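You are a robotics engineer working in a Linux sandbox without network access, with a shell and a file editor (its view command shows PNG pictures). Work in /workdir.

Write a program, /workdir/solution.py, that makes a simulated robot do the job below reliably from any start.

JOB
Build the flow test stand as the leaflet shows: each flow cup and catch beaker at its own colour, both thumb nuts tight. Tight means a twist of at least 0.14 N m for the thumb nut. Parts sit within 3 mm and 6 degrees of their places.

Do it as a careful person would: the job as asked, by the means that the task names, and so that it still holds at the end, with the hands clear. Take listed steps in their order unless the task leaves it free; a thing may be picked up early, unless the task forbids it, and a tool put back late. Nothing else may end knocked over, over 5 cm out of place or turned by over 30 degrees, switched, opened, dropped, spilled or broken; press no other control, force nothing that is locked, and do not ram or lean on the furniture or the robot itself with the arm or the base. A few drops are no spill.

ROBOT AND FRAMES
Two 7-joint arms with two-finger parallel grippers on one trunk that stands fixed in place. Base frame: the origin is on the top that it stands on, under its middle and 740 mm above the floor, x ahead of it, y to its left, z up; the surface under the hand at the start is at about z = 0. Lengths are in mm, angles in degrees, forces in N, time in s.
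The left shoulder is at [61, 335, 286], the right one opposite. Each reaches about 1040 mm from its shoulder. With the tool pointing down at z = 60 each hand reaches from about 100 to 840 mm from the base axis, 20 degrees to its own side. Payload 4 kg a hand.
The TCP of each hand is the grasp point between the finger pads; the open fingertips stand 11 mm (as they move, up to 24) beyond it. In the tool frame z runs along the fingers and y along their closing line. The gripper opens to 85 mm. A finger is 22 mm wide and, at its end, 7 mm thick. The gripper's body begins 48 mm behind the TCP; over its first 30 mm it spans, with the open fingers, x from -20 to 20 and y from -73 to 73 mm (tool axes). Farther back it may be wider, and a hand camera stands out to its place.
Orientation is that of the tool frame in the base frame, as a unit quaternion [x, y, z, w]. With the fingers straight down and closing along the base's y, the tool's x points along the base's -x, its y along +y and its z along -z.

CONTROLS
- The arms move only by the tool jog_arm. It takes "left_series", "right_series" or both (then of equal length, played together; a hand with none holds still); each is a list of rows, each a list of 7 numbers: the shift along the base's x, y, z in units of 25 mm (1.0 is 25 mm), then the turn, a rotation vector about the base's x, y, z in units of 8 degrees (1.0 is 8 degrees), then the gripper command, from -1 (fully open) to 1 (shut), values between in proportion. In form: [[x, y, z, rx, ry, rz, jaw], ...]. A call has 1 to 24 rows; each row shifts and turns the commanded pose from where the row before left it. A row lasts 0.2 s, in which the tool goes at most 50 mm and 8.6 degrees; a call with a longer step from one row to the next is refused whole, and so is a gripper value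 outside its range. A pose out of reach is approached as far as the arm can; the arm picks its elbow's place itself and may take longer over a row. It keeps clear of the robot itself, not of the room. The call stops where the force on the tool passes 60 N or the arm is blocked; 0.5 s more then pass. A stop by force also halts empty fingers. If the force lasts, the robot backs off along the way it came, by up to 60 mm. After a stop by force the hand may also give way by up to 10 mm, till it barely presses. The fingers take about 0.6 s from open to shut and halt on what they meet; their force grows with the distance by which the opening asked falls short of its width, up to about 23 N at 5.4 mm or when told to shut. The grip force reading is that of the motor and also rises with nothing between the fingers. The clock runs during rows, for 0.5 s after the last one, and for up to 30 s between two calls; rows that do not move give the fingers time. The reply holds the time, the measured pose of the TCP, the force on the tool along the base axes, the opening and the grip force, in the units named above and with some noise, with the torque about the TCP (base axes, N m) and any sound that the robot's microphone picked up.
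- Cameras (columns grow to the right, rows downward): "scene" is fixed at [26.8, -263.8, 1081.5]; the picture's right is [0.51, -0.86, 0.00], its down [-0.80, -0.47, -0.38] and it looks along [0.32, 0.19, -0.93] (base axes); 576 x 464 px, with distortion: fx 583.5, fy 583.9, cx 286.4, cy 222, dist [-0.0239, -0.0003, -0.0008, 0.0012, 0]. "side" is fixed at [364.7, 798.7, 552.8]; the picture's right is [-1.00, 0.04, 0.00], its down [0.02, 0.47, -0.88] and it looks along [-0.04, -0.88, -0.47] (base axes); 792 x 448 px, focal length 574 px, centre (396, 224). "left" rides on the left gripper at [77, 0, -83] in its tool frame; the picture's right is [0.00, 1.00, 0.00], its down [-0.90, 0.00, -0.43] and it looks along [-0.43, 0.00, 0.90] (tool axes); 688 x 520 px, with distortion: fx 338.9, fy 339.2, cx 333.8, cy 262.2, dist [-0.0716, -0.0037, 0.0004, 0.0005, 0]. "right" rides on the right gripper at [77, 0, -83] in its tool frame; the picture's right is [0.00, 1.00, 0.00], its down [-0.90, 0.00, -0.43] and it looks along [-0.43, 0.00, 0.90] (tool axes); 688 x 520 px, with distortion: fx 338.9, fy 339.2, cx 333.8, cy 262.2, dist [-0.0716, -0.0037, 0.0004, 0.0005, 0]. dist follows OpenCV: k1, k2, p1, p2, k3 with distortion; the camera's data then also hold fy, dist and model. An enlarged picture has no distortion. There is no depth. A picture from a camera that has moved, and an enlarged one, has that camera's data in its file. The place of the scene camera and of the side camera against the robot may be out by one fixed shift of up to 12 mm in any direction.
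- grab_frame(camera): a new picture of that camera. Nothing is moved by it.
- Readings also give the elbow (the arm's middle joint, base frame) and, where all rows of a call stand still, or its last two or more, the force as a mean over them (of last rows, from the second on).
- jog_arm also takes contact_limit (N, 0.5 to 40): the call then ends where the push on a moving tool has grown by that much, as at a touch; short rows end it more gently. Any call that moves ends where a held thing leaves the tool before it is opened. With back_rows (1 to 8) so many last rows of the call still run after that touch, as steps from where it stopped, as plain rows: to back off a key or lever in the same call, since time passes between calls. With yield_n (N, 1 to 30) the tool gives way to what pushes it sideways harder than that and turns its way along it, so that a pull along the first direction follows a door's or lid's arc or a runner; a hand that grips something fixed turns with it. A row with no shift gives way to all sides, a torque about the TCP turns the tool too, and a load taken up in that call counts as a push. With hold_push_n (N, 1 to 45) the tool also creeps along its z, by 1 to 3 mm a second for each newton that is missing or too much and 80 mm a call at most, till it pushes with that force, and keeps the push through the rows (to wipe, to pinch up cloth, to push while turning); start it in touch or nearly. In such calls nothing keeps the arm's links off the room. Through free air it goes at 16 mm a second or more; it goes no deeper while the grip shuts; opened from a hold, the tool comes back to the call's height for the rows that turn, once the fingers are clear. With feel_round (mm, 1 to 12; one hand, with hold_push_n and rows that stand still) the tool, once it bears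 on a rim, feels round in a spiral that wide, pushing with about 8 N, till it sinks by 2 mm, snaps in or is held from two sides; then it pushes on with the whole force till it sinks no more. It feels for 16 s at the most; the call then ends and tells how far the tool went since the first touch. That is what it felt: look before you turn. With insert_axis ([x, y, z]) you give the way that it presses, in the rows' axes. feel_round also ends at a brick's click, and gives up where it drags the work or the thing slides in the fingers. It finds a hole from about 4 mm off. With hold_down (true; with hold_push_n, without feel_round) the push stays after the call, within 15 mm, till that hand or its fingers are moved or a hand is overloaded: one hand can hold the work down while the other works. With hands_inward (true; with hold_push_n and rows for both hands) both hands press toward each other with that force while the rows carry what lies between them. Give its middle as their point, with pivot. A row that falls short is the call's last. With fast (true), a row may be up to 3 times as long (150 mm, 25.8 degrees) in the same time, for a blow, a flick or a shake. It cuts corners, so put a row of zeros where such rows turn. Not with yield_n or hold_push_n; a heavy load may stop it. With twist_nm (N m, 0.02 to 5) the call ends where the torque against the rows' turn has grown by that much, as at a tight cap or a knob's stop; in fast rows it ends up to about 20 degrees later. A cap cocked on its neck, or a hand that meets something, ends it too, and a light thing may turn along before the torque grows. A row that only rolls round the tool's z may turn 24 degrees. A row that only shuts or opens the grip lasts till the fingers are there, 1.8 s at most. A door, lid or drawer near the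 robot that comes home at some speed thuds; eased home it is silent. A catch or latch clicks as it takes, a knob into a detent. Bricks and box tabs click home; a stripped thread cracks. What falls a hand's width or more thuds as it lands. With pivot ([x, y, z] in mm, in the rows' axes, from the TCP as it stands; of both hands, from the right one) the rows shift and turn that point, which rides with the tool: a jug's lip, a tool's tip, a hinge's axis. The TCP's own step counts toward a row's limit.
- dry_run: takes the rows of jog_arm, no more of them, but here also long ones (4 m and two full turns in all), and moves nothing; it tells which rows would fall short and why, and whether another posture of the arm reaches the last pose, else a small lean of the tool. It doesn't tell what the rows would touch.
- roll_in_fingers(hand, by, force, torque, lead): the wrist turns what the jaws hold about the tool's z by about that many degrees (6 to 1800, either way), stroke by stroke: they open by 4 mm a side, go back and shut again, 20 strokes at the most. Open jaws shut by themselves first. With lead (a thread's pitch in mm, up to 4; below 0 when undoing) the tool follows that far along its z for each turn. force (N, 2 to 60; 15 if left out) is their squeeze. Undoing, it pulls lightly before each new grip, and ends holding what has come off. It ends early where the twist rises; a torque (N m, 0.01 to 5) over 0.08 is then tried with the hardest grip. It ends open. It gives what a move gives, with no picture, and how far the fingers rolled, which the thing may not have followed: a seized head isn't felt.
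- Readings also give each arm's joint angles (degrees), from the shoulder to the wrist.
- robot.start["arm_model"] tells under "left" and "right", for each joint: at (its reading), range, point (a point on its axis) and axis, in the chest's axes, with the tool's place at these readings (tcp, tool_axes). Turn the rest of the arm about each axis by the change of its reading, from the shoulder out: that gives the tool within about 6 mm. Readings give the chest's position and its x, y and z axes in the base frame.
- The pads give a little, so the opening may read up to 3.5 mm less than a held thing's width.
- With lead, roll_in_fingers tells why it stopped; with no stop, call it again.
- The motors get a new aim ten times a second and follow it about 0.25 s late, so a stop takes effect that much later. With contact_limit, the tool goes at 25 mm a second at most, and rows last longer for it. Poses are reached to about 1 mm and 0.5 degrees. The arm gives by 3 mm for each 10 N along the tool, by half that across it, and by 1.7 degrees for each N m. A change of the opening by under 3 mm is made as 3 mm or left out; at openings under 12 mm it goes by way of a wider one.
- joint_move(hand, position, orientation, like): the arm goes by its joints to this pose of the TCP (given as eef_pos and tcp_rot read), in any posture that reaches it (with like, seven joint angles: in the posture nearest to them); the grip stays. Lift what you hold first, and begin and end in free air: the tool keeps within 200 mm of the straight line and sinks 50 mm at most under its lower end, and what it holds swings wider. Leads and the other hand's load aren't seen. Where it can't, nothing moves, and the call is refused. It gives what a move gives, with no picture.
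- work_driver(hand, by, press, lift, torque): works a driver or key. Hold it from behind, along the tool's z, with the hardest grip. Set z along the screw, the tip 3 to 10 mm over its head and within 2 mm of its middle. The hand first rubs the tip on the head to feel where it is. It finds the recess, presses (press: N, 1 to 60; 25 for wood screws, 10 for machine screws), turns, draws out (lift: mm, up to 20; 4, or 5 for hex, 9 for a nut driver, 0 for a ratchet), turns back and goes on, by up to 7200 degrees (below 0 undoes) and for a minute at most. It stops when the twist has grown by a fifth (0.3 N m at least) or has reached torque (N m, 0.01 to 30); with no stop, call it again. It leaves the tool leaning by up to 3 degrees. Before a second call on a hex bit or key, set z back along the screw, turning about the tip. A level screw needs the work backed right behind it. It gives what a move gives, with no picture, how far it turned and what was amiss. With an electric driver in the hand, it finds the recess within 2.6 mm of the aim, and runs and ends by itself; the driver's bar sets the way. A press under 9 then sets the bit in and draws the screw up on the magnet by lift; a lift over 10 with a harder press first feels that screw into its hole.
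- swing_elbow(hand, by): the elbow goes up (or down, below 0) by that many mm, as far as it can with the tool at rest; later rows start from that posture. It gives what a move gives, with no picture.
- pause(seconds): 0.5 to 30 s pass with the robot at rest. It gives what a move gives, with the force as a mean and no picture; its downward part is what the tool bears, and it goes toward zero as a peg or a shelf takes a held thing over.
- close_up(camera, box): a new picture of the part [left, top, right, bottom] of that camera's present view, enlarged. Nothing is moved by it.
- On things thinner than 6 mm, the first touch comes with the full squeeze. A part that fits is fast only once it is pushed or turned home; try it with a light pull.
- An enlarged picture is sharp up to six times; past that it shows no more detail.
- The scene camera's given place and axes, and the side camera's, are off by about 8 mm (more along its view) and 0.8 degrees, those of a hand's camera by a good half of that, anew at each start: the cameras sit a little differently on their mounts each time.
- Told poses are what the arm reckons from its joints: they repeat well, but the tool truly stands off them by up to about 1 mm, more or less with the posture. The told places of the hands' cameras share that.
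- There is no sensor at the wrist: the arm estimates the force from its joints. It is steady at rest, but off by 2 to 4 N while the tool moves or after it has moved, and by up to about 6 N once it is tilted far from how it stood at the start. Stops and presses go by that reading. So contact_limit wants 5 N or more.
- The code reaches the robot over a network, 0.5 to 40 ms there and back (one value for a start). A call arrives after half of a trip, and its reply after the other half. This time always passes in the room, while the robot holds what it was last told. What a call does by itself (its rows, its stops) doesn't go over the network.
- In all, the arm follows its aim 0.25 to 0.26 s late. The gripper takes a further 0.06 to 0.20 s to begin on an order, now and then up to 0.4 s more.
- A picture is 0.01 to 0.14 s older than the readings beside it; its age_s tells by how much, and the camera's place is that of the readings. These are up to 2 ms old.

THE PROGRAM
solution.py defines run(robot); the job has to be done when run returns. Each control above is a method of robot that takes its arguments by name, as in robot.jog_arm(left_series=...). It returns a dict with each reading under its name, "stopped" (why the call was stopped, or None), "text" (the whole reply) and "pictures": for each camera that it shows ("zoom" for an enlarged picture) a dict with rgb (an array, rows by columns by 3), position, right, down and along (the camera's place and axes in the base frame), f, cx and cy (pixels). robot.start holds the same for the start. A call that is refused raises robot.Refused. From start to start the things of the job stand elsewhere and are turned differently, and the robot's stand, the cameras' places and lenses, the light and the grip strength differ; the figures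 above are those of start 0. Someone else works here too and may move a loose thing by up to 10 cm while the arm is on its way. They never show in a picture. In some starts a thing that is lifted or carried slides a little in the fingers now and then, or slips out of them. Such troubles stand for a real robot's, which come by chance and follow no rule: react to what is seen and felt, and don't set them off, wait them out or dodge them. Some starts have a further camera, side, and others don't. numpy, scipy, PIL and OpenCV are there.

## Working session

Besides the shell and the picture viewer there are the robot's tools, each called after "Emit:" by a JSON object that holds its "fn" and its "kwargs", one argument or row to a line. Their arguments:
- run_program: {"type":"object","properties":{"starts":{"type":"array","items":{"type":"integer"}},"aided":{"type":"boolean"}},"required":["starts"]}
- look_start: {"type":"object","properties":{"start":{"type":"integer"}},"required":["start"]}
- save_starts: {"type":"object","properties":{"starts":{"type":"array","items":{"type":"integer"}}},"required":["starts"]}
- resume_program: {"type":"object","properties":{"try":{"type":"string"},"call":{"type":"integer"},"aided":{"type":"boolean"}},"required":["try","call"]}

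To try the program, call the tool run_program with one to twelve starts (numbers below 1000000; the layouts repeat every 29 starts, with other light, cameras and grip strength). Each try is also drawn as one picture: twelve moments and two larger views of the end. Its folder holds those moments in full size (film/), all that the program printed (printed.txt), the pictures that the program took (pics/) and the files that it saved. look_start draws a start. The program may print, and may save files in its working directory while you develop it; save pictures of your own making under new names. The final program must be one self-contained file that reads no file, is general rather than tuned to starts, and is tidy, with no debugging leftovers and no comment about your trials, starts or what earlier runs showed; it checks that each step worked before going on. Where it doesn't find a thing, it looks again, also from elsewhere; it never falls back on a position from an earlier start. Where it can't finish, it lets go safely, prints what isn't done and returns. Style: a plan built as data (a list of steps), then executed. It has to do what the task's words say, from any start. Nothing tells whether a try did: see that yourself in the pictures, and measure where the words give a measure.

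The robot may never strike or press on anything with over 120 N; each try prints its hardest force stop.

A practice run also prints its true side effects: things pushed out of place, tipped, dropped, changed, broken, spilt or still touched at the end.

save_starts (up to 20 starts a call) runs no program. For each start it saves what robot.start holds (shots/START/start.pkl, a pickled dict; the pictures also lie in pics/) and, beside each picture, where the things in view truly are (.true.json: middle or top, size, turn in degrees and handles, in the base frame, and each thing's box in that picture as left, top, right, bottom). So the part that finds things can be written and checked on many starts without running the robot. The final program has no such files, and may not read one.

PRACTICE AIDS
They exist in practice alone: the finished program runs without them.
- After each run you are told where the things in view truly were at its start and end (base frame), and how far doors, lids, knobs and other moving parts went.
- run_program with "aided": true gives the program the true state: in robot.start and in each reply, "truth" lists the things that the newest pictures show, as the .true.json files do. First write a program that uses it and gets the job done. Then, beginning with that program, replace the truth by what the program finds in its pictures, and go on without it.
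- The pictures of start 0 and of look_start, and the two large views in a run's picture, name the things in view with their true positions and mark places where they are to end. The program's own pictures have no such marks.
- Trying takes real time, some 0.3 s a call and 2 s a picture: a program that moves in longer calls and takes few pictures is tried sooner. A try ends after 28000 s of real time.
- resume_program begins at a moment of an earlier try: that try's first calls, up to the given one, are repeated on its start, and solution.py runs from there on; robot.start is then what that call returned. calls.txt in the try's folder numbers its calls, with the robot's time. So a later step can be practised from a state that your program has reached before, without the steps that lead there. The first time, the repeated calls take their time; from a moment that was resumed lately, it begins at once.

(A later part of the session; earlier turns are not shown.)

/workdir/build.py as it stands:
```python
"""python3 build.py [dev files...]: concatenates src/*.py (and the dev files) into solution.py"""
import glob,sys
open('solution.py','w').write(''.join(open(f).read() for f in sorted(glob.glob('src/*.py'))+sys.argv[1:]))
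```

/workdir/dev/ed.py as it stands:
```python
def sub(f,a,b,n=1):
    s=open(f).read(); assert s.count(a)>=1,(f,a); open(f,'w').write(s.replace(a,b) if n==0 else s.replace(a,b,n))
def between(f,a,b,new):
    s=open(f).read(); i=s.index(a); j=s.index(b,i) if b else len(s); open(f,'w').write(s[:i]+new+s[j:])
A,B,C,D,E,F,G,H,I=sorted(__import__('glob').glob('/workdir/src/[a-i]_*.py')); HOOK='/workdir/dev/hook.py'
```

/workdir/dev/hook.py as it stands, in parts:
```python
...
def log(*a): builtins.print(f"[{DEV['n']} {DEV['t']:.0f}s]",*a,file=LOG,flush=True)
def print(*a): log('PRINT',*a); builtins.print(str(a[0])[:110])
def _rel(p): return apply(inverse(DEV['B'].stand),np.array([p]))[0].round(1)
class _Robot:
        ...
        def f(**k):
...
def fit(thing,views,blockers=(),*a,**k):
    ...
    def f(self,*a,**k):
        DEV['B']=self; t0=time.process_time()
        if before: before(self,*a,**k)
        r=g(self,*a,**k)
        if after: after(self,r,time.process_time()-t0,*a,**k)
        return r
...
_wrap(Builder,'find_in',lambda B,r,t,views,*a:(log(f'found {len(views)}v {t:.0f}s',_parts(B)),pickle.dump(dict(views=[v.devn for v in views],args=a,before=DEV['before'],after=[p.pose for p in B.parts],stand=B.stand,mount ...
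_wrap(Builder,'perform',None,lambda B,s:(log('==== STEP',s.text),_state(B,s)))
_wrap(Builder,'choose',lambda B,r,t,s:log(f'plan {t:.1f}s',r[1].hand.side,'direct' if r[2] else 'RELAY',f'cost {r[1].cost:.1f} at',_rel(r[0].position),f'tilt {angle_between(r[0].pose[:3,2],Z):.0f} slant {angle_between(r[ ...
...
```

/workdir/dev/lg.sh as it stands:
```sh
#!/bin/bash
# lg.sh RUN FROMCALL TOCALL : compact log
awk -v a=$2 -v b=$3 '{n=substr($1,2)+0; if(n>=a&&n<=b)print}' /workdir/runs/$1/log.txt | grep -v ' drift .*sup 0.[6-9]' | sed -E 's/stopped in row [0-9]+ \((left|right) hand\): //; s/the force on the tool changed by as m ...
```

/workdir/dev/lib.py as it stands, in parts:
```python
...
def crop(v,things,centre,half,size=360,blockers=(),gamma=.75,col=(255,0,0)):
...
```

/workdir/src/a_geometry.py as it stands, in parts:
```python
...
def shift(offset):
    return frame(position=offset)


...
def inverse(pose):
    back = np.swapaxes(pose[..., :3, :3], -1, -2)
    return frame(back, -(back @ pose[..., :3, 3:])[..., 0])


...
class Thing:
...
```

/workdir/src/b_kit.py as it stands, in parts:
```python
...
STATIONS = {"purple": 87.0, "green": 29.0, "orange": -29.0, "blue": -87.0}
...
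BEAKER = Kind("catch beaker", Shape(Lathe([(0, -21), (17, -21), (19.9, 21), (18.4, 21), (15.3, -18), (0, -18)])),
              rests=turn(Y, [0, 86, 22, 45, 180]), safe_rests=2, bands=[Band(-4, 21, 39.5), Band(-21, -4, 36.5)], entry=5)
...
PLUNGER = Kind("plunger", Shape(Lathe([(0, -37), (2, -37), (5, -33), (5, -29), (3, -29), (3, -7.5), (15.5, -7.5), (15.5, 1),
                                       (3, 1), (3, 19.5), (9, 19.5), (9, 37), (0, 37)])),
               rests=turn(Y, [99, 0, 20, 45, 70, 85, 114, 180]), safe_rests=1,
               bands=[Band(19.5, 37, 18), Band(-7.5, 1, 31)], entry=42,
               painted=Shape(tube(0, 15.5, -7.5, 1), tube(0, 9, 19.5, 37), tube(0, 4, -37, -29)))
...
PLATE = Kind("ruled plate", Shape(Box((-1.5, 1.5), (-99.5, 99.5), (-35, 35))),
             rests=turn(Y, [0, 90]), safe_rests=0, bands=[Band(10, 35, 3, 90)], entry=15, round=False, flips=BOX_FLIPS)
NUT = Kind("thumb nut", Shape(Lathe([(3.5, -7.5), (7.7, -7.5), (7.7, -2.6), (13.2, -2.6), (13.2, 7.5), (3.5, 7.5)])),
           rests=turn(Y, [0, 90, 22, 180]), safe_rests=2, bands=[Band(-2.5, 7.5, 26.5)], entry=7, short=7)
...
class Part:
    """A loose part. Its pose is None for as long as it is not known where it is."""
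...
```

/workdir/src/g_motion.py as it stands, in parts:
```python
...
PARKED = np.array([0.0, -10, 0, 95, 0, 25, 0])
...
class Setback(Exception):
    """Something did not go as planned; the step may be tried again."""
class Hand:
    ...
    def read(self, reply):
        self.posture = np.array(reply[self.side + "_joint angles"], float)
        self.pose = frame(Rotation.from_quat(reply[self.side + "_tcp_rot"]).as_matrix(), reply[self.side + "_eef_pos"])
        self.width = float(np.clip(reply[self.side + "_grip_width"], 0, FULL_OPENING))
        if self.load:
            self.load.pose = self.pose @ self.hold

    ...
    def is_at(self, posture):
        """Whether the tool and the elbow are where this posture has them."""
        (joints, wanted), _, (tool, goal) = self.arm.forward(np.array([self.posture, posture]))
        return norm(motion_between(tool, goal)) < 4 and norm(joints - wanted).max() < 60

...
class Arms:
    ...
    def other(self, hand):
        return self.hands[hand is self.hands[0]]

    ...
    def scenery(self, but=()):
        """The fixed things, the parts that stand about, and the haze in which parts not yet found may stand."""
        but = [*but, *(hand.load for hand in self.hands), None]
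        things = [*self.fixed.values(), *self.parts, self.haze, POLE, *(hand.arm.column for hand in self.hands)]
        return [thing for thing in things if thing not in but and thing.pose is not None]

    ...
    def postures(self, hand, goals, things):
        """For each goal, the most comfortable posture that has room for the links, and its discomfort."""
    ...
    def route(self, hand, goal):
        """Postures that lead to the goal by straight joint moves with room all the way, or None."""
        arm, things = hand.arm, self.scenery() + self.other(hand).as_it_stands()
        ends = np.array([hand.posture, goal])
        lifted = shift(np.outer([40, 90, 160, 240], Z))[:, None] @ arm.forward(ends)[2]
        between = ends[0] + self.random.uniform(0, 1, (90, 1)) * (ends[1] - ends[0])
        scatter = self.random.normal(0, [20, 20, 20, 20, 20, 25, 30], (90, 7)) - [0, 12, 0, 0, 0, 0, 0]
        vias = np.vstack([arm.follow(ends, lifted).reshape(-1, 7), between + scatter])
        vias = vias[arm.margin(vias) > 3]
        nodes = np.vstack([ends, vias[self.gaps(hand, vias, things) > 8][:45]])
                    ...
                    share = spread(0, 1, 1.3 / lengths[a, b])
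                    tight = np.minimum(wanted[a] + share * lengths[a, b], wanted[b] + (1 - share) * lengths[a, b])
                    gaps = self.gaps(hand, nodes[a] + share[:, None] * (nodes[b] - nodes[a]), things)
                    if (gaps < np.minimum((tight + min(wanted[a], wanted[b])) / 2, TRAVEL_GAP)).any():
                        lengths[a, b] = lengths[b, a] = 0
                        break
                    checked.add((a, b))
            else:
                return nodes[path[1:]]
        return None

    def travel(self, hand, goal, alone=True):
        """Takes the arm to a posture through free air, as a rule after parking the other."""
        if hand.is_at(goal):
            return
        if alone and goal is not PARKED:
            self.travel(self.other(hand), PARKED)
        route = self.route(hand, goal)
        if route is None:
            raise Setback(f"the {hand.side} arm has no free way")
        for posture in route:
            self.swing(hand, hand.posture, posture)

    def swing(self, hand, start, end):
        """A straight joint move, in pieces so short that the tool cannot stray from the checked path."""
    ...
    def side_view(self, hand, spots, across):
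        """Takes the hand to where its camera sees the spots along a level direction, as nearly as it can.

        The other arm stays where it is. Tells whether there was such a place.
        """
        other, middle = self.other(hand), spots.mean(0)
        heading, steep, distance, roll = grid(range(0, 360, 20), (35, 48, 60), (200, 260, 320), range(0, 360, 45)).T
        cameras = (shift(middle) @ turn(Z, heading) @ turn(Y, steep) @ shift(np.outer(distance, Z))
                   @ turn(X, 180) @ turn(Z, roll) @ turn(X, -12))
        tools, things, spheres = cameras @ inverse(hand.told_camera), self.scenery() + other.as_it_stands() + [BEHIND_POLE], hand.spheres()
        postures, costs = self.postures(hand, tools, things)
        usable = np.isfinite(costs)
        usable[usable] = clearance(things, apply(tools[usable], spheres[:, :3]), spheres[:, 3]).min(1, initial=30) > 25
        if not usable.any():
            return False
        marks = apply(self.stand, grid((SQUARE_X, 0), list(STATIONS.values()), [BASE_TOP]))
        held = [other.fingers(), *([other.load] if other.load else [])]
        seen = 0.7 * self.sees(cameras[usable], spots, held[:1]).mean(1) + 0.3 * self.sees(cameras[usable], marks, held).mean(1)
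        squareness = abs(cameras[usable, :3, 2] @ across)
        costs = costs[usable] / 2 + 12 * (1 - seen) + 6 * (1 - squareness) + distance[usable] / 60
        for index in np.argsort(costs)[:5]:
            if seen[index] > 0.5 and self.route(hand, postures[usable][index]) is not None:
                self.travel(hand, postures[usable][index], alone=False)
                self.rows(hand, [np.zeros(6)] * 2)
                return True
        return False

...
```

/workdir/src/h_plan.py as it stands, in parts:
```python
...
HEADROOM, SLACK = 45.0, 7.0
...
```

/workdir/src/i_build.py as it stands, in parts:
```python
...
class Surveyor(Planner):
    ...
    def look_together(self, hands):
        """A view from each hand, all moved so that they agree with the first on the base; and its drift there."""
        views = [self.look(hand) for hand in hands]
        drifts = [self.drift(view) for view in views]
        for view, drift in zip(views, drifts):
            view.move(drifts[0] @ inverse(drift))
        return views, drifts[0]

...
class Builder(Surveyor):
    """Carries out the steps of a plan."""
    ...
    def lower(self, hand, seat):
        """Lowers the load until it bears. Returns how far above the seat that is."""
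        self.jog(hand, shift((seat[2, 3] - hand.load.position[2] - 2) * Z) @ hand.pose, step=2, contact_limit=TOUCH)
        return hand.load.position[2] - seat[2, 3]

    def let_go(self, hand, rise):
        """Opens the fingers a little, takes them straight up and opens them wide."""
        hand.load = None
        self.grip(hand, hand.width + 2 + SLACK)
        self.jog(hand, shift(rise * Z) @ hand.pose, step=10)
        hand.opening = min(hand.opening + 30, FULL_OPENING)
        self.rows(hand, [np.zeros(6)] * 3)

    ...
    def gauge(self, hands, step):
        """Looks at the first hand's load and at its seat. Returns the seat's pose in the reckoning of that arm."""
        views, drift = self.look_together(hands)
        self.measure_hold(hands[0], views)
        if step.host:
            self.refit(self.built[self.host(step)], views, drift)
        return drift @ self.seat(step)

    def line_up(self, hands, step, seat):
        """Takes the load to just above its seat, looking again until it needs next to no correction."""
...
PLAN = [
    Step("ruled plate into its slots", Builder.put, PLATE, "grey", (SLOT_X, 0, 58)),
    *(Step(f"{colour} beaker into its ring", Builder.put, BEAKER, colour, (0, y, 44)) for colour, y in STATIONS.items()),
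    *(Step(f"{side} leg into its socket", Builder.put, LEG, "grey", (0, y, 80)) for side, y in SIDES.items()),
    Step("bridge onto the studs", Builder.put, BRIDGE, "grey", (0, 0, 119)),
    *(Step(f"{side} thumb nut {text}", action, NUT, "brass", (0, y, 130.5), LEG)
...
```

```bash
cd /workdir && cat > /tmp/e.py <<'E'
exec(open('dev/ed.py').read())
sub(G,'''        route = self.route(hand, goal)
        if route is None:
            raise Setback(f"the {hand.side} arm has no free way")
        for posture in route:
            self.swing(hand, hand.posture, posture)
''','''        if not any(self.try_route(hand, goal) for _ in range(3)):
            raise Setback(f"the {hand.side} arm has no free way")

    def try_route(self, hand, goal):
        """Takes the arm to a posture if a way is found."""
        route = self.route(hand, goal)
        for posture in route:
            self.swing(hand, hand.posture, posture)
        return len(route) > 0
''')
sub(G,'''with room all the way, or None."""''','''with room all the way; none if no way is found."""''')
sub(G,'''                return nodes[path[1:]]
        return None''','''                return nodes[path[1:]]
        return []''')
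sub(G,'''            if seen[index] > 0.5 and self.route(hand, postures[usable][index]) is not None:
                self.travel(hand, postures[usable][index], alone=False)
''','''            if seen[index] > 0.5 and self.try_route(hand, postures[usable][index]):
''')
sub(G,'''    def travel(self, hand, goal, alone=True):
        """Takes the arm to a posture through free air, as a rule after parking the other."""
        if hand.is_at(goal):
            return
        if alone and goal is not PARKED:''','''    def travel(self, hand, goal):
        """Takes the arm to a posture through free air, after parking the other."""
        if hand.is_at(goal):
            return
        if goal is not PARKED:''')
sub(HOOK,"(log('==== STEP',s.text),","(log('==== STEP',s.text,f'rss {__import__(\"resource\").getrusage(0).ru_maxrss//1024} cpu {time.process_time():.0f}'),")
E
python3 /tmp/e.py; grep -n "alone" src/*.py
cat > dev/short.py <<'E'
PLAN[:]=[s for s in PLAN if s.kind not in(PLATE,BEAKER,NUT)]
_B=Builder.__init__
def _i(self,robot,plan):
    _B(self,robot,plan); self.extra=[Part(PLATE,'grey'),*(Part(BEAKER,c) for c in STATIONS),Part(NUT,'brass'),Part(NUT,'brass')]; self.parts+=self.extra
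Builder.__init__=_i
_ins=Builder.insert
def _insert(self,hand,step,place):
    if step.kind is not PLUNGER or DEV.get('pl'): return _ins(self,hand,step,place)
    part=hand.load; self.travel(hand,place.posture); seat=self.line_up([hand],step,self.gauge([hand],step))
    r=self.lower(hand,shift(-14*Z)@seat)-14; log('PLUNGER contact',r); seat=self.gauge([hand],step)
    self.let_go(hand,part.kind.entry+HEADROOM); self.built[step.place]=part; DEV['pl']=1
    views,drift=self.look_together([hand]); f=fit(Thing(part.shape,drift@part.pose),views,self.scenery([part]),(2,2,6,3,3,3)); log('PLUNGER seen',f.support,_rel((inverse(drift)@f.pose)[:3,3]))
Builder.insert=_insert
E
python3 build.py dev/hook.py dev/short.py && python3 -c "import solution" && rm -f log.txt
```

```text
src/b_kit.py:74:    painted: the solids that show its colour. A mirroring part shows it on its upper face alone.
```

Emit:
{"fn": "run_program", "kwargs": {
  "starts": [2,6,18,19]
}}

```text
start 2: the program ran to its end; ended at 1052 s after 514 calls; force stops 0; side effects: none; picture: runs/017_start2/film.png
truly, at the start (base frame, mm): stand leg middle [358.0, -387.0, 66.0], turned -96.0 degrees; stand leg middle [474.0, -409.0, 66.0], turned 80.0 degrees; cup bridge middle [443.0, -40.0, 23.0], turned -90.0 degrees; catch beaker middle [376.0, -294.0, 30.0], turned 88.0 degrees; flow cup middle [247.0, 228.0, 37.0], turned 102.0 degrees; cup plunger middle [131.0, 164.0, 37.0], turned -65.0 degrees; catch beaker middle [175.0, -291.0, 30.0], turned -47.0 degrees; flow cup middle [408.0, 240.0, 31.0], turned -180.0 degrees; cup plunger middle [225.0, 289.0, 47.0], turned -98.0 degrees; catch beaker middle [437.0, -275.0, 30.0], turned -90.0 degrees; flow cup middle [139.0, 264.0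, 28.0], turned 65.0 degrees; cup plunger middle [455.0, 311.0, 24.0], turned -105.0 degrees; catch beaker middle [248.0, -277.0, 30.0], turned 162.0 degrees; flow cup middle [361.0, 195.0, 39.0], turned -90.0 degrees; cup plunger middle [312.0, 374.0, 24.0], turned -64.0 degrees; ruled plate middle [323.0, -430.0, 44.0], turned 0.0 degrees
truly, at the end (base frame, mm): stand leg middle [298.0, -182.0, 80.0], turned 90.0 degrees; stand leg middle [298.0, 102.0, 80.0], turned -90.0 degrees; cup bridge middle [298.0, -39.0, 119.0], turned -90.0 degrees; catch beaker middle [376.0, -294.0, 30.0], turned 88.0 degrees; flow cup middle [297.0, 48.0, 121.0], turned -47.0 degrees; cup plunger middle [296.0, -11.0, 146.0], turned 156.0 degrees; catch beaker middle [175.0, -291.0, 30.0], turned -47.0 degrees; flow cup middle [297.0, -11.0, 121.0], turned -137.0 degrees; cup plunger middle [297.0, 48.0, 146.0], turned -26.0 degrees; catch beaker middle [437.0, -275.0, 30.0], turned -90.0 degrees; flow cup middle [297.0, -67.0, 121.0], turned 172.0 degrees; cup plunger middle [296.0, -125.0, 146.0], turned -120.0 degrees; catch beaker middle [248.0, -277.0, 30.0], turned 162.0 degrees; flow cup middle [296.0, -125.0, 121.0], turned 15.0 degrees; cup plunger middle [297.0, -67.0, 146.0], turned -135.0 degrees; ruled plate middle [323.0, -430.0, 44.0], turned 0.0 degrees
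plunger into the blue cup: no grip on the part has room
plunger into the blue cup: no grip on the part has room
The stand is built.

start 6: the program ran to its end; ended at 1420 s after 720 calls; force stops 0; side effects: none; picture: runs/017_start6/film.png
truly, at the start (base frame, mm): stand leg middle [618.0, -398.0, 8.0], turned -79.0 degrees; stand leg middle [401.0, -604.0, 8.0], turned 133.0 degrees; cup bridge middle [493.0, -90.0, 23.0], turned -90.0 degrees; catch beaker middle [436.0, -314.0, 30.0], turned -65.0 degrees; flow cup middle [335.0, 145.0, 39.0], turned -90.0 degrees; cup plunger middle [247.0, 142.0, 49.0], turned 13.0 degrees; catch beaker middle [276.0, -298.0, 30.0], turned 100.0 degrees; flow cup middle [487.0, 145.0, 39.0], turned -90.0 degrees; cup plunger middle [335.0, 257.0, 24.0], turned -130.0 degrees; catch beaker middle [507.0, -338.0, 30.0], turned -137.0 degrees; flow cup middle [170.0, 159.0, 28.0], turned 113.0 degrees; cup plunger middle [442.0, 253.0, 24.0], turned -122.0 degrees; catch beaker middle [335.0, -325.0, 30.0], turned -90.0 degrees; flow cup middle [411.0, 145.0, 39.0], turned -90.0 degrees; cup plunger middle [522.0, 340.0, 24.0], turned -41.0 degrees; ruled plate middle [373.0, -480.0, 44.0], turned 0.0 degrees
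truly, at the end (base frame, mm): stand leg middle [603.0, -258.0, 23.0], turned 38.0 degrees; stand leg middle [348.0, 52.0, 80.0], turned 90.0 degrees; cup bridge middle [493.0, -90.0, 23.0], turned -90.0 degrees; catch beaker middle [436.0, -314.0, 30.0], turned -65.0 degrees; flow cup middle [335.0, 145.0, 39.0], turned -90.0 degrees; cup plunger middle [247.0, 142.0, 49.0], turned 13.0 degrees; catch beaker middle [276.0, -298.0, 30.0], turned 100.0 degrees; flow cup middle [487.0, 145.0, 39.0], turned -90.0 degrees; cup plunger middle [335.0, 257.0, 24.0], turned -130.0 degrees; catch beaker middle [507.0, -338.0, 30.0], turned -137.0 degrees; flow cup middle [170.0, 159.0, 28.0], turned 113.0 degrees; cup plunger middle [442.0, 253.0, 24.0], turned -122.0 degrees; catch beaker middle [335.0, -325.0, 30.0], turned -90.0 degrees; flow cup middle [411.0, 145.0, 39.0], turned -90.0 degrees; cup plunger middle [522.0, 340.0, 24.0], turned -41.0 degrees; ruled plate middle [373.0, -480.0, 44.0], turned 0.0 degrees
left leg into its socket: the right arm has no free way
right leg into its socket: the right arm has no free way
right leg into its socket: the leg slipped out of the fingers
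right leg into its socket: the part is not to be found
right leg into its socket: the part is not to be found
right leg into its socket: the part is not to be found
right leg into its socket: the part is not to be found
right leg into its socket: the part is not to be found
right leg into its socket: the part is not to be found
Not done: right leg into its socket; bridge onto the studs; purple cup into the bridge; green cup into the bri

start 18: the program ran to its end; ended at 1043 s after 439 calls; force stops 0; side effects: none; picture: runs/017_start18/film.png
truly, at the start (base frame, mm): stand leg middle [359.0, -381.0, 66.0], turned 106.0 degrees; stand leg middle [322.0, -319.0, 66.0], turned 101.0 degrees; cup bridge middle [443.0, -40.0, 23.0], turned -90.0 degrees; catch beaker middle [361.0, -275.0, 30.0], turned -90.0 degrees; flow cup middle [285.0, 195.0, 39.0], turned -90.0 degrees; cup plunger middle [230.0, 254.0, 24.0], turned 11.0 degrees; catch beaker middle [209.0, -275.0, 30.0], turned -90.0 degrees; flow cup middle [437.0, 195.0, 39.0], turned -90.0 degrees; cup plunger middle [115.0, 158.0, 15.0], turned -138.0 degrees; catch beaker middle [437.0, -275.0, 30.0], turned -90.0 degrees; flow cup middle [209.0, 195.0, 39.0], turned -90.0 degrees; cup plunger middle [325.0, 417.0, 15.0], turned -173.0 degrees; catch beaker middle [285.0, -275.0, 30.0], turned -90.0 degrees; flow cup middle [361.0, 195.0, 39.0], turned -90.0 degrees; cup plunger middle [474.0, 312.0, 24.0], turned 148.0 degrees; ruled plate middle [323.0, -430.0, 44.0], turned 0.0 degrees
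truly, at the end (base frame, mm): stand leg middle [298.0, 102.0, 80.0], turned -90.0 degrees; stand leg middle [298.0, -182.0, 80.0], turned -90.0 degrees; cup bridge middle [299.0, -41.0, 119.0], turned -90.0 degrees; catch beaker middle [361.0, -275.0, 30.0], turned -90.0 degrees; flow cup middle [299.0, 46.0, 121.0], turned -118.0 degrees; cup plunger middle [231.0, 254.0, 24.0], turned 11.0 degrees; catch beaker middle [209.0, -275.0, 30.0], turned -90.0 degrees; flow cup middle [300.0, -12.0, 121.0], turned -62.0 degrees; cup plunger middle [299.0, -71.0, 146.0], turned -21.0 degrees; catch beaker middle [437.0, -275.0, 30.0], turned -90.0 degrees; flow cup middle [300.0, -71.0, 121.0], turned -72.0 degrees; cup plunger middle [300.0, -12.0, 146.0], turned 176.0 degrees; catch beaker middle [285.0, -275.0, 30.0], turned -90.0 degrees; flow cup middle [300.0, -128.0, 121.0], turned -153.0 degrees; cup plunger middle [298.0, 46.0, 146.0], turned -76.0 degrees; ruled plate middle [323.0, -430.0, 44.0], turned 0.0 degrees
plunger into the blue cup: no grip on the part has room
plunger into the blue cup: no grip on the part has room
plunger into the blue cup: no grip on the part has room
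plunger into the blue cup: no grip on the part has room
plunger into the blue cup: no grip on the part has room
plunger into the blue cup: no grip on the part has room
plunger into the blue cup: no grip on the part has room
plunger into the blue cup: no grip on the part has room
Not done: plunger into the blue cup; sand timer into the right front ring; level into the left front ring; las

start 19: the program ran to its end; ended at 1600 s after 737 calls; force stops 0; side effects: none; picture: runs/017_start19/film.png
truly, at the start (base frame, mm): stand leg middle [391.0, -425.0, 66.0], turned -91.0 degrees; stand leg middle [452.0, -335.0, 66.0], turned -111.0 degrees; cup bridge middle [493.0, 10.0, 23.0], turned -90.0 degrees; catch beaker middle [384.0, -216.0, 30.0], turned 140.0 degrees; flow cup middle [335.0, 245.0, 39.0], turned -90.0 degrees; cup plunger middle [183.0, 391.0, 37.0], turned -66.0 degrees; catch beaker middle [155.0, -169.0, 18.0], turned -79.0 degrees; flow cup middle [487.0, 245.0, 39.0], turned -90.0 degrees; cup plunger middle [260.0, 213.0, 49.0], turned -162.0 degrees; catch beaker middle [504.0, -244.0, 30.0], turned -1.0 degrees; flow cup middle [149.0, 217.0, 28.0], turned -173.0 degrees; cup plunger middle [385.0, 470.0, 15.0], turned -150.0 degrees; catch beaker middle [295.0, -197.0, 30.0], turned 54.0 degrees; flow cup middle [411.0, 245.0, 39.0], turned -90.0 degrees; cup plunger middle [498.0, 422.0, 24.0], turned 97.0 degrees; ruled plate middle [373.0, -380.0, 44.0], turned 0.0 degrees
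truly, at the end (base frame, mm): stand leg middle [348.0, -132.0, 80.0], turned 90.0 degrees; stand leg middle [348.0, 152.0, 80.0], turned 90.0 degrees; cup bridge middle [348.0, 11.0, 119.0], turned -90.0 degrees; catch beaker middle [384.0, -216.0, 30.0], turned 140.0 degrees; flow cup middle [348.0, 99.0, 121.0], turned -97.0 degrees; cup plunger middle [348.0, 99.0, 146.0], turned 24.0 degrees; catch beaker middle [155.0, -169.0, 18.0], turned -79.0 degrees; flow cup middle [348.0, 39.0, 121.0], turned -123.0 degrees; cup plunger middle [348.0, -17.0, 146.0], turned 24.0 degrees; catch beaker middle [504.0, -244.0, 30.0], turned -1.0 degrees; flow cup middle [348.0, -17.0, 121.0], turned 60.0 degrees; cup plunger middle [348.0, 39.0, 146.0], turned -165.0 degrees; catch beaker middle [295.0, -197.0, 30.0], turned 54.0 degrees; flow cup middle [348.0, -75.0, 121.0], turned -106.0 degrees; cup plunger middle [348.0, -75.0, 146.0], turned -59.0 degrees; ruled plate middle [373.0, -380.0, 44.0], turned 0.0 degrees
bridge onto the studs: the part does not go in
plunger into the purple cup: the plunger is not where it was
level into the left front ring: the left arm has no free way
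while clearing the left hand: joint_move was refused: it found no way there; nothing moved
level into the left front ring: the level is not where it was
level into the left front ring: the level is not where it was
level into the left front ring: the level is not where it was
level into the left front ring: the part could not be brought within reach
level into the left front ring: the level is not where it was
level into the left front ring: the part could not be brought within reach
level into the left front ring: the part could not be brought within reach
Not done: level into the left front ring; last look at the whole stand
```

```bash
cd /workdir; bash dev/lg.sh 017_start2 0 9999 170 | grep -E 'STEP|plan|PRINT|lowered|side view|STOP|CPU|found' | cut -c1-190 | head -90
```

```text
[74 167s] found 18v 35s gr leg [176, -369, 66] t0 s1.15 | gr leg [60, -347, 66] t0 s1.13 | gr brid [145, 0, 23] t0 s1.11 | pu cup [-52, 269, 37] t0 s1.01 | gr cup [110, 2
[74 167s] ==== STEP left leg into its socket rss 249 cpu 42
[74 167s] plan 0.8s right direct cost 0.2 at [176.1 -369. 66.4] tilt 0 slant 0/0 w 16 open 38.0 way 1 to [0. 142. 119.2]
[92 233s] lowered 0.4 off [-0.26 0.36]
[97 239s] ==== STEP right leg into its socket rss 249 cpu 43
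[97 239s] plan 0.1s right direct cost 1.6 at [59.8 -346.8 66.1] tilt 0 slant 0/0 w 16 open 38.0 way 1 to [0. -142. 119.2]
[114 274s] lowered -0.1 off [0.14 -0.18]
[119 279s] ==== STEP bridge onto the studs rss 249 cpu 44
[119 279s] plan 0.3s right direct cost 0.1 at [144.9 -0.1 23.1] tilt 0 slant 0/0 w 54 open 76.0 way 1 to [0. 0. 132.9]
[133 314s] side view True 0.1s [223.8 81.3 344.2] [17.7 35.1 -1.3 70.2 -30.1 98.8 3.7]
[143 324s] lowered 0.1 off [-0.15 0.56]
[150 329s] ==== STEP purple cup into the bridge rss 249 cpu 46
[150 329s] plan 0.7s right direct cost 0.5 at [-51.6 268.6 37.] tilt 0 slant 0/0 w 38 open 60.0 way 1 to [0. 87. 152.4]
[168 378s] lowered 1.3 off [-0.62 0.7]
[173 383s] ==== STEP green cup into the bridge rss 249 cpu 48
[173 383s] plan 0.3s right direct cost 2.2 at [110. 280.7 31.3] tilt 46 slant 34/15 w 38 open 60.0 way 1 to [2. 34.6 151.8]
[196 422s] jog_arm STOP contact [1.9, 1.4, -0.7]
[196 422s] lowered 1.6 off [-0.23 -0.12]
[201 427s] ==== STEP orange cup into the bridge rss 249 cpu 50
[201 427s] plan 0.1s right direct cost 0.9 at [-159.1 303.4 28.] tilt 0 slant 15/15 w 38 open 60.0 way 1 to [1.1 -26.6 153.1]
[217 463s] jog_arm STOP contact [-0.8, 1.0, -0.4]
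[217 463s] lowered 12.9 off [0.03 -0.42]
[225 480s] side view True 0.1s [-48.6 245.9 297.2] [-12.7 20.7 1.8 132. -59.5 73.4 -124.3]
[233 491s] lowered 1.1 off [0.3 0.45]
[240 497s] ==== STEP blue cup into the bridge rss 249 cpu 55
[240 497s] plan 0.1s right direct cost 0.5 at [62.5 235.7 40.2] tilt 0 slant 0/0 w 38 open 60.0 way 1 to [0.3 -86.3 152.3]
[262 550s] jog_arm STOP contact [-0.4, 0.4, 1.5]
[262 550s] lowered 13.8 off [0.22 -0.2]
[270 565s] side view True 0.1s [172.2 -86.6 221.] [20.9 43.4 -0.3 77.2 -15.6 103.2 -18.9]
[271 565s] ==== STEP plunger into the purple cup rss 249 cpu 56
[271 565s] plan 4.4s right direct cost 0.4 at [-74.1 328.5 46.9] tilt 6 slant 6/0 w 18 open 40.0 way 1 to [-1.1 87.7 187.6]
[291 608s] jog_arm STOP contact [0.5, 1.7, -0.7]
[291 608s] lowered 12.4 off [-0.85 -0.49]
[296 614s] ==== STEP plunger into the green cup rss 249 cpu 62
[296 614s] plan 3.6s right direct cost 0.7 at [-167.5 204.2 37.2] tilt 0 slant 0/0 w 18 open 40.0 way 1 to [-1. 29.5 187.6]
[315 654s] lowered -0.2 off [0.37 0.56]
[322 669s] side view True 0.1s [-40.9 251. 297.4] [-13.1 21.5 2.1 130.6 -59.1 74.1 -124.7]
[339 688s] lowered -0.9 off [-0.43 -0.36]
[346 694s] ==== STEP plunger into the orange cup rss 249 cpu 71
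[346 694s] plan 3.1s right direct cost 5.4 at [14.1 414.8 24.5] tilt 99 slant 9/90 w 18 open 40.0 way 1 to [11.4 -39.7 172.9]
[370 748s] lowered -0.0 off [-0.53 0.28]
[375 753s] ==== STEP plunger into the blue cup rss 249 cpu 76
[375 753s] plan 11.0s left RELAY cost 5.7 at [156.9 350.8 24.4] tilt 97 slant 17/9 w 18 open 40.0 way 1 to [-165.1 -120. 31.3]
[383 784s] plan 12.1s left RELAY cost 4.8 at [159. 350.9 24.7] tilt 101 slant 30/6 w 31 open 39.0 way 1 to [-201.3 -120. 37.4]
[388 806s] PRINT plunger into the blue cup: no grip on the part has room
[389 812s] ==== STEP plunger into the blue cup rss 287 cpu 103
[401 834s] found 4v 2s gr plun [158, 351, 25] t98 s0.97
[401 834s] plan 15.1s left RELAY cost 4.9 at [157.5 350.9 24.8] tilt 98 slant 30/6 w 31 open 39.0 way 1 to [-201.3 -120. 37.4]
[405 856s] PRINT plunger into the blue cup: no grip on the part has room
[406 862s] ==== STEP plunger into the blue cup rss 287 cpu 123
[418 885s] found 4v 3s gr plun [158, 351, 24] t98 s0.95
[418 885s] plan 3.8s right direct cost 6.5 at [157.6 351.2 24.4] tilt 98 slant 38/60 w 18 open 32.0 way 1 to [14.9 -94.8 186.]
[438 930s] lowered 1.3 off [0.01 0.12]
[443 935s] ==== STEP sand timer into the right front ring rss 287 cpu 127
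[443 935s] plan 0.5s left direct cost 0.4 at [147.6 418.6 46.7] tilt 0 slant 0/0 w 26 open 48.0 way 1 to [-64.4 -142. 110.7]
[466 976s] lowered -1.7 off [0.41 0.38]
[471 980s] ==== STEP level into the left front ring rss 287 cpu 129
[471 980s] plan 0.4s right direct cost 2.3 at [-58.6 377.7 17.1] tilt 0 slant 0/0 w 29.5 open 51.5 way 1 to [-64.4 142. 55.4]
[496 1023s] lowered -1.8 off [0.23 0.6]
[501 1027s] ==== STEP last look at the whole stand rss 287 cpu 130
[505 1038s] side view True 0.2s [151.8 -58.7 210.4] [21.2 40.7 0.2 85. -28.7 92.2 -32.]
[511 1048s] side view True 0.1s [131.1 141.3 220.6] [9.3 31.7 -1.2 109.3 -45.2 74.4 16.1]
[514 1052s] PRINT The stand is built.
[514 1052s] CPU 131.517944639
```

View /workdir/runs/017_start2/film.png

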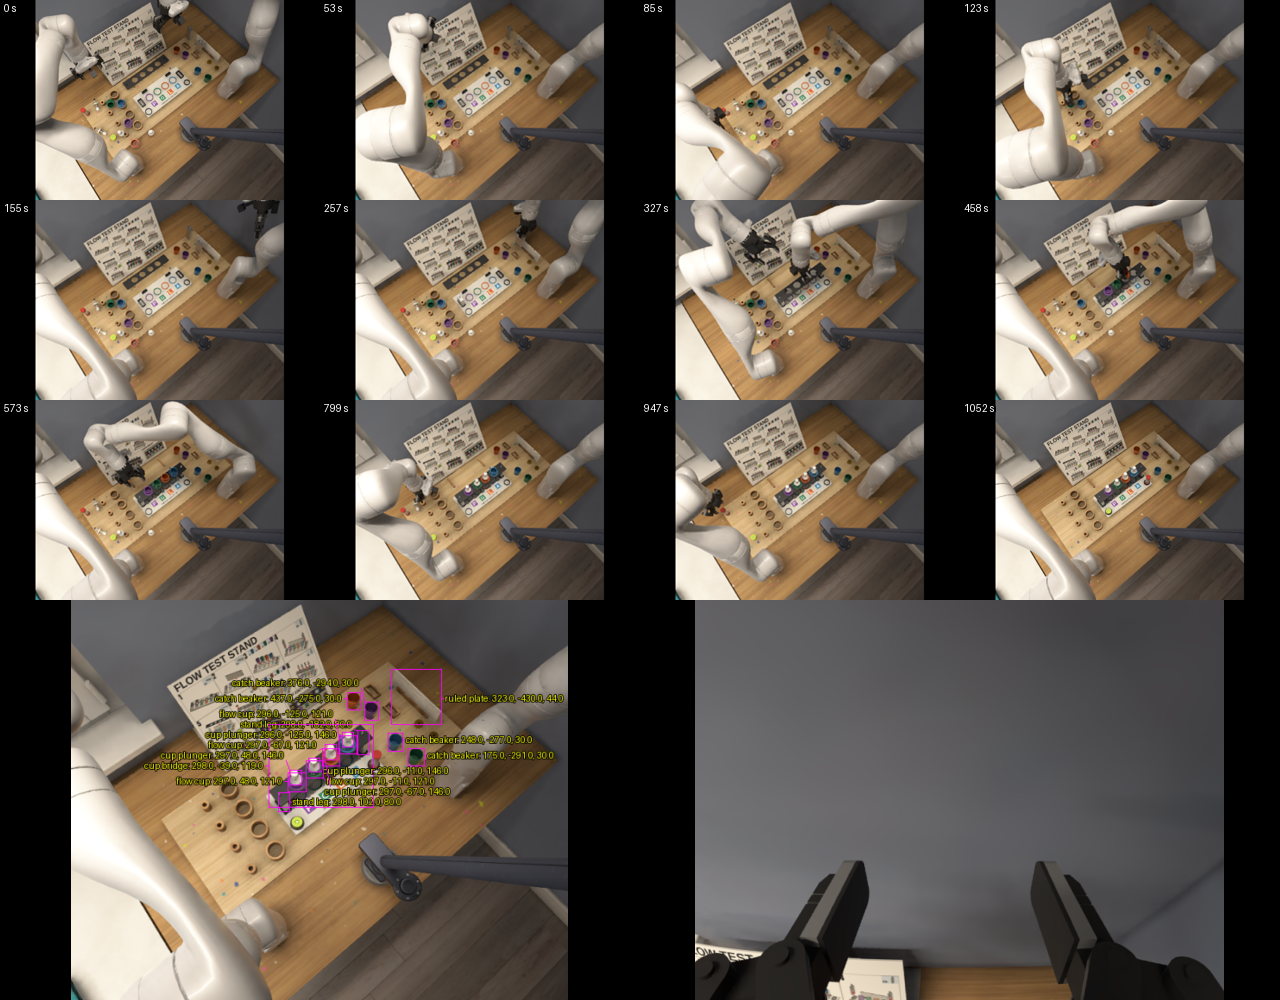

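```bash
cd /workdir && for s in 2 6 18 19; do stat -c '%y %n' runs/017_start$s/start.pkl runs/017_start$s/log.txt; done; bash dev/lg.sh 017_start6 60 260 200 | grep -v -E 'firm|drift' | head -60
```

```text
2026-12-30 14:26:19.328879123 +0000 runs/017_start2/start.pkl
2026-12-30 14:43:19.358060076 +0000 runs/017_start2/log.txt
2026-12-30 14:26:17.528879200 +0000 runs/017_start6/start.pkl
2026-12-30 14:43:02.195330523 +0000 runs/017_start6/log.txt
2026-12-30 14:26:16.457574746 +0000 runs/017_start18/start.pkl
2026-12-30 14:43:26.056835260 +0000 runs/017_start18/log.txt
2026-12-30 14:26:19.220879127 +0000 runs/017_start19/start.pkl
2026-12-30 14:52:02.470282290 +0000 runs/017_start19/log.txt
[67 153s] found 18v 37s gr leg [53, -515, 8] t90 s1.28 | gr leg [271, -309, 8] t90 s1.15 | gr brid [145, 0, 23] t0 s1.09 | pu cup [-14, 235, 40] t0 s1.00 | gr cup [138, 235, 37] t0 s0.93 | or cup [-17
[67 153s] ==== STEP left leg into its socket rss 248 cpu 43
[67 153s] plan 3.5s right RELAY cost 10.2 at [52.7 -515. 8.2] tilt 90 slant 0/90 w 40 open 62.0 way 1 to [-237.3 -80. 65.7]
[75 207s] reached True 39.9
[75 207s] PRINT left leg into its socket: the right arm has no free way
[80 227s] slid leg 1v sup 0.73 n 163 [-1.1 0.1 -0.8 -0. 0.7 -0.2]
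[82 230s] lowered 0.9 off [0.5 -0.13]
[86 235s] ==== STEP left leg into its socket rss 248 cpu 52
[86 235s] plan 1.5s right direct cost 5.9 at [160.3 -499.2 8.3] tilt 90 slant 15/75 w 40 open 62.0 way 1 to [0. 123.4 106.8]
[94 250s] reached True 39.9
[100 262s] slid leg 1v sup 0.89 n 157 [-1.3 -0.1 0.4 0. 0.4 0.2]
[100 262s] gauge misfit 58.3 [0.1 -0.3 58.3 0.1 0.2 -0.1]
[102 264s] slid leg 1v sup 0.95 n 157 [0.1 0. -0. -0. 0.1 0.]
[102 264s] gauge misfit 23.8 [0. 0.1 23.7 0.2 0.1 -0.]
[104 268s] lowered 0.5 off [-0.23 -0.18]
[105 268s] slid leg 1v sup 0.97 n 125 [0.3 0. -0.5 -0. -0.1 -0.1]
[105 268s] gauge misfit 0.9 [-0.3 -0.2 0.5 0.5 0.1 -0.1]
[109 273s] sits_at leg 1v sup 0.95 n 172 [-0.5 -0.1 2. 0.1 -0.1 -0.1]
[109 273s] ==== STEP right leg into its socket rss 248 cpu 55
[109 273s] plan 2.8s right RELAY cost 8.5 at [270.7 -308.8 8.2] tilt 90 slant 0/90 w 40 open 62.0 way 1 to [-237.3 -80. 78.9]
[122 301s] reached True 39.9
[122 301s] PRINT right leg into its socket: the right arm has no free way
[126 316s] slid leg 1v sup 0.88 n 129 [-0.6 -0. -0.6 -0. 0.1 0.]
[128 319s] lowered 1.4 off [-0.22 -0.5]
[132 324s] ==== STEP right leg into its socket rss 248 cpu 63
[132 324s] plan 0.1s right direct cost 5.3 at [279. -341.2 8.1] tilt 90 slant 15/75 w 40 open 62.0 way 1 to [0. -160.6 106.8]
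[140 337s] reached True 39.9
[145 347s] joint_move STOP stopped (right hand): the held thing left the tool [0.8, 2.1, 0.6]
[145 347s] SOUND ['heard: thud']
[145 347s] PRINT right leg into its socket: the leg slipped out of the fingers
[145 347s] ==== STEP right leg into its socket rss 248 cpu 64
[160 369s] found 4v 0s gr leg NONE
[172 396s] found 8v 0s gr leg NONE
[219 479s] found 12v 1s gr leg NONE
[240 523s] found 17v 2s gr leg NONE
```

```bash
cd /workdir && bash dev/lg.sh 017_start19 0 9999 170 | grep -E 'STEP|plan|PRINT|lowered|STOP|CPU|REFUSED' | cut -c1-150 | head -90
```

```text
[67 146s] ==== STEP left leg into its socket rss 249 cpu 44
[67 146s] plan 0.9s right direct cost 0.2 at [103.9 -345. 66.5] tilt 0 slant 0/0 w 16 open 38.0 way 1 to [0. 142. 119.2]
[87 210s] jog_arm STOP contact [1.1, 0.6, 1.3]
[87 210s] lowered 2.9 off [-0.49 -0.47]
[93 232s] ==== STEP right leg into its socket rss 249 cpu 46
[93 232s] plan 0.1s right direct cost 0.4 at [42.6 -435.1 66.4] tilt 0 slant 0/0 w 16 open 38.0 way 1 to [0. -142. 119.2]
[113 268s] jog_arm STOP contact [-1.0, -0.2, -0.8]
[113 268s] lowered 16.3 off [-0.61 0.33]
[119 277s] ==== STEP bridge onto the studs rss 249 cpu 47
[119 277s] plan 0.3s right direct cost 0.1 at [145.3 0.1 23.3] tilt 0 slant 0/0 w 54 open 76.0 way 1 to [0. -0. 132.9]
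[145 324s] jog_arm STOP contact [1.0, 0.0, -1.2]
[145 324s] lowered 22.2 off [0.55 0.82]
[156 333s] jog_arm STOP contact [0.9, -0.1, -0.5]
[156 333s] lowered 22.4 off [0.16 0.06]
[165 340s] jog_arm STOP contact [-0.7, 0.2, -1.2]
[165 340s] lowered 21.5 off [0.46 1.58]
[175 348s] jog_arm STOP contact [0.1, -0.1, 0.4]
[175 348s] lowered 22.3 off [0.34 1.1]
[185 357s] jog_arm STOP contact [1.8, -0.1, -0.3]
[185 357s] lowered 22.3 off [0.59 0.76]
[188 358s] PRINT bridge onto the studs: the part does not go in
[197 373s] lowered 0.1 off [0.72 0.05]
[201 377s] ==== STEP bridge onto the studs rss 249 cpu 52
[201 377s] plan 0.1s right direct cost 0.1 at [145.8 0.9 23.1] tilt 0 slant 0/0 w 54 open 76.0 way 1 to [0. 0. 132.9]
[222 415s] lowered 0.2 off [-0.03 0.3]
[229 420s] ==== STEP purple cup into the bridge rss 249 cpu 55
[229 420s] plan 0.6s right direct cost 0.2 at [-13.3 235.6 40.3] tilt 0 slant 0/0 w 38 open 60.0 way 1 to [0. 87. 152.4]
[250 457s] lowered 1.4 off [-0.04 0.68]
[255 462s] ==== STEP green cup into the bridge rss 249 cpu 57
[255 462s] plan 0.1s left direct cost 0.8 at [138.4 235.5 37.3] tilt 0 slant 0/0 w 38 open 60.0 way 1 to [-0.3 28.6 152.3]
[272 491s] lowered -0.1 off [-0.01 -0.33]
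[277 496s] ==== STEP orange cup into the bridge rss 249 cpu 58
[277 496s] plan 0.1s right direct cost 1.0 at [-199.4 207.5 28.1] tilt 0 slant 0/0 w 38 open 60.0 way 1 to [1.1 -28.8 152.3]
[298 536s] lowered 0.9 off [0.29 0.46]
[303 542s] ==== STEP blue cup into the bridge rss 249 cpu 59
[303 542s] plan 0.1s right direct cost 0.2 at [62.5 235.5 38.7] tilt 0 slant 0/0 w 38 open 60.0 way 1 to [0.1 -87.2 152.3]
[322 573s] jog_arm STOP contact [1.2, 0.4, 1.6]
[322 573s] lowered 3.1 off [0.16 0.48]
[338 613s] jog_arm STOP contact [0.7, 0.3, 1.8]
[338 613s] lowered 1.3 off [0.48 0.42]
[345 618s] ==== STEP plunger into the purple cup rss 249 cpu 61
[345 618s] plan 3.4s right direct cost 0.2 at [-87.9 203. 48.9] tilt 0 slant 0/0 w 18 open 40.0 way 1 to [-0.5 86.6 187.6]
[351 635s] PRINT plunger into the purple cup: the plunger is not where it was
[352 637s] ==== STEP plunger into the purple cup rss 249 cpu 65
[364 662s] plan 8.5s right direct cost 0.8 at [-165.4 381.3 37.5] tilt 0 slant 15/15 w 18 open 40.0 way 1 to [2.6 87.4 187.2]
[379 704s] jog_arm STOP contact [-1.6, -1.6, -0.4]
[379 704s] lowered 17.8 off [0.15 0.63]
[384 709s] ==== STEP plunger into the green cup rss 249 cpu 74
[384 709s] plan 7.4s left direct cost 5.0 at [37. 460.3 15.8] tilt 98 slant 53/45 w 18 open 40.0 way 1 to [-6.5 16.2 182.9]
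[409 771s] lowered -1.2 off [0.41 0.23]
[414 776s] ==== STEP plunger into the orange cup rss 249 cpu 83
[414 776s] plan 6.9s right direct cost 6.1 at [-83.7 173.2 28.5] tilt 63 slant 27/60 w 18 open 40.0 way 1 to [9.8 -39.1 188.6]
[435 825s] lowered 0.6 off [0.69 0.35]
[440 830s] ==== STEP plunger into the blue cup rss 249 cpu 91
[440 830s] plan 4.0s left direct cost 6.8 at [148.9 412.6 24.6] tilt 99 slant 24/75 w 18 open 40.0 way 1 to [15. -76.5 180.4]
[465 881s] lowered -0.9 off [-0.32 -0.43]
[470 887s] ==== STEP sand timer into the right front ring rss 249 cpu 96
[470 887s] plan 0.6s left direct cost 0.1 at [190.2 247.7 46.9] tilt 0 slant 0/0 w 26 open 48.0 way 1 to [-64.4 -142. 110.7]
[492 923s] jog_arm STOP contact [0.1, 0.7, 1.4]
[492 923s] lowered 4.1 off [0.33 0.17]
[498 932s] ==== STEP level into the left front ring rss 249 cpu 98
[498 932s] plan 25.0s left RELAY cost 8.1 at [-117.6 310.3 17.4] tilt 180 slant 30/60 w 29.5 open 51.5 way 1 to [-299.4 140. 23.9]
[507 972s] PRINT level into the left front ring: the left arm has no free way
[508 977s] REFUSED joint_move it found no way there; nothing moved
[508 977s] PRINT while clearing the left hand: joint_move was refused: it found no way there; nothing moved
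[508 977s] ==== STEP level into the left front ring rss 253 cpu 126
[508 977s] plan 42.0s right RELAY cost 5.4 at [-116. 311.2 119.8] tilt 180 slant 90/0 w 29.5 open 51.5 way 1 to [-180. 241.1 26.2]
[515 1028s] PRINT level into the left front ring: the level is not where it was
[528 1050s] jog_arm STOP contact [-0.8, 1.1, 3.1]
[528 1050s] lowered 5.9 off [0.26 0.05]
[532 1054s] ==== STEP level into the left front ring rss 254 cpu 169
[532 1054s] plan 2.1s right direct cost 10.0 at [3.9 491. 15.2] tilt 93 slant 48/45 w 29.5 open 51.5 way 1 to [-77.4 142. 55.]
[541 1074s] PRINT level into the left front ring: the level is not where it was
[542 1077s] ==== STEP level into the left front ring rss 254 cpu 171
[559 1120s] plan 4.9s left RELAY cost 4.7 at [3.7 506.7 14.9] tilt 89 slant 29/60 w 29.5 open 51.5 way 1 to [-176.6 127.1 23.7]
[562 1136s] plan 2.4s right direct cost 9.5 at [4. 506.1 15.1] tilt 90 slant 46/45 w 29.5 open 51.5 way 1 to [-77.4 142. 55.]
[570 1153s] plan 15.4s left RELAY cost 1.9 at [1.2 516. 9.6] tilt 103 slant 13/15 w 29.5 open 51.5 way 1 to [-175.8 37.4 32.5]
[578 1187s] PRINT level into the left front ring: the level is not where it was
[579 1190s] ==== STEP level into the left front ring rss 254 cpu 194
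[591 1226s] plan 5.0s left RELAY cost 4.7 at [3.7 506.6 15.1] tilt 89 slant 29/60 w 29.5 open 51.5 way 1 to [-176.6 127.1 23.7]
[594 1242s] plan 2.5s left RELAY cost 5.6 at [3.9 506.4 14.7] tilt 90 slant 46/45 w 29.5 open 51.5 way 1 to [-176.3 126. 25.9]
[601 1255s] plan 4.0s left RELAY cost 4.7 at [4.6 506. 15.3] tilt 88 slant 28/60 w 29.5 open 51.5 way 1 to [-176.6 127.1 23.7]
[606 1268s] plan 2.8s right direct cost 12.2 at [4. 506.3 15.2] tilt 91 slant 46/45 w 29.5 open 51.5 way 1 to [-77.4 142. 55.]
[614 1286s] plan 4.5s left RELAY cost 4.9 at [3.3 512. 15.1] tilt 88 slant 28/60 w 29.5 open 51.5 way 1 to [-176.6 127.1 23.7]
[622 1305s] PRINT level into the left front ring: the part could not be brought within reach
[623 1308s] ==== STEP level into the left front ring rss 254 cpu 214
[623 1308s] plan 3.2s right direct cost 11.8 at [3.9 506.4 15.1] tilt 91 slant 46/45 w 29.5 open 51.5 way 1 to [-77.4 142. 55.]
[631 1325s] plan 16.6s left RELAY cost 2.1 at [1.8 514.8 10.2] tilt 104 slant 6/21 w 29.5 open 51.5 way 1 to [-179.3 33.5 33.8]
[639 1358s] PRINT level into the left front ring: the level is not where it was
[640 1361s] ==== STEP level into the left front ring rss 254 cpu 234
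```

```bash
cd /workdir && ls runs/017_start6/film | head -20; sed -n 138,147p runs/017_start6/calls.txt | cut -c1-260; python3 - <<'E'
from PIL import Image
im=Image.open('/workdir/runs/017_start6/film.png'); print(im.size); im.crop((0,600,640,1000)).resize((1280,800)).save('/workdir/m0.png')
E
```

```text
00_0s.png
01_45s.png
02_96s.png
03_142s.png
04_239s.png
05_337s.png
06_476s.png
07_658s.png
08_917s.png
09_1074s.png
10_1256s.png
11_1420s.png
138 332.2 s jog_arm
139 333.8 s jog_arm
140 337.4 s jog_arm
141 339.4 s joint_move
142 341.3 s joint_move
143 343.3 s joint_move
144 345.2 s joint_move
145 346.7 s joint_move
146 348.9 s joint_move
147 351.0 s joint_move
(1280, 1000)
```

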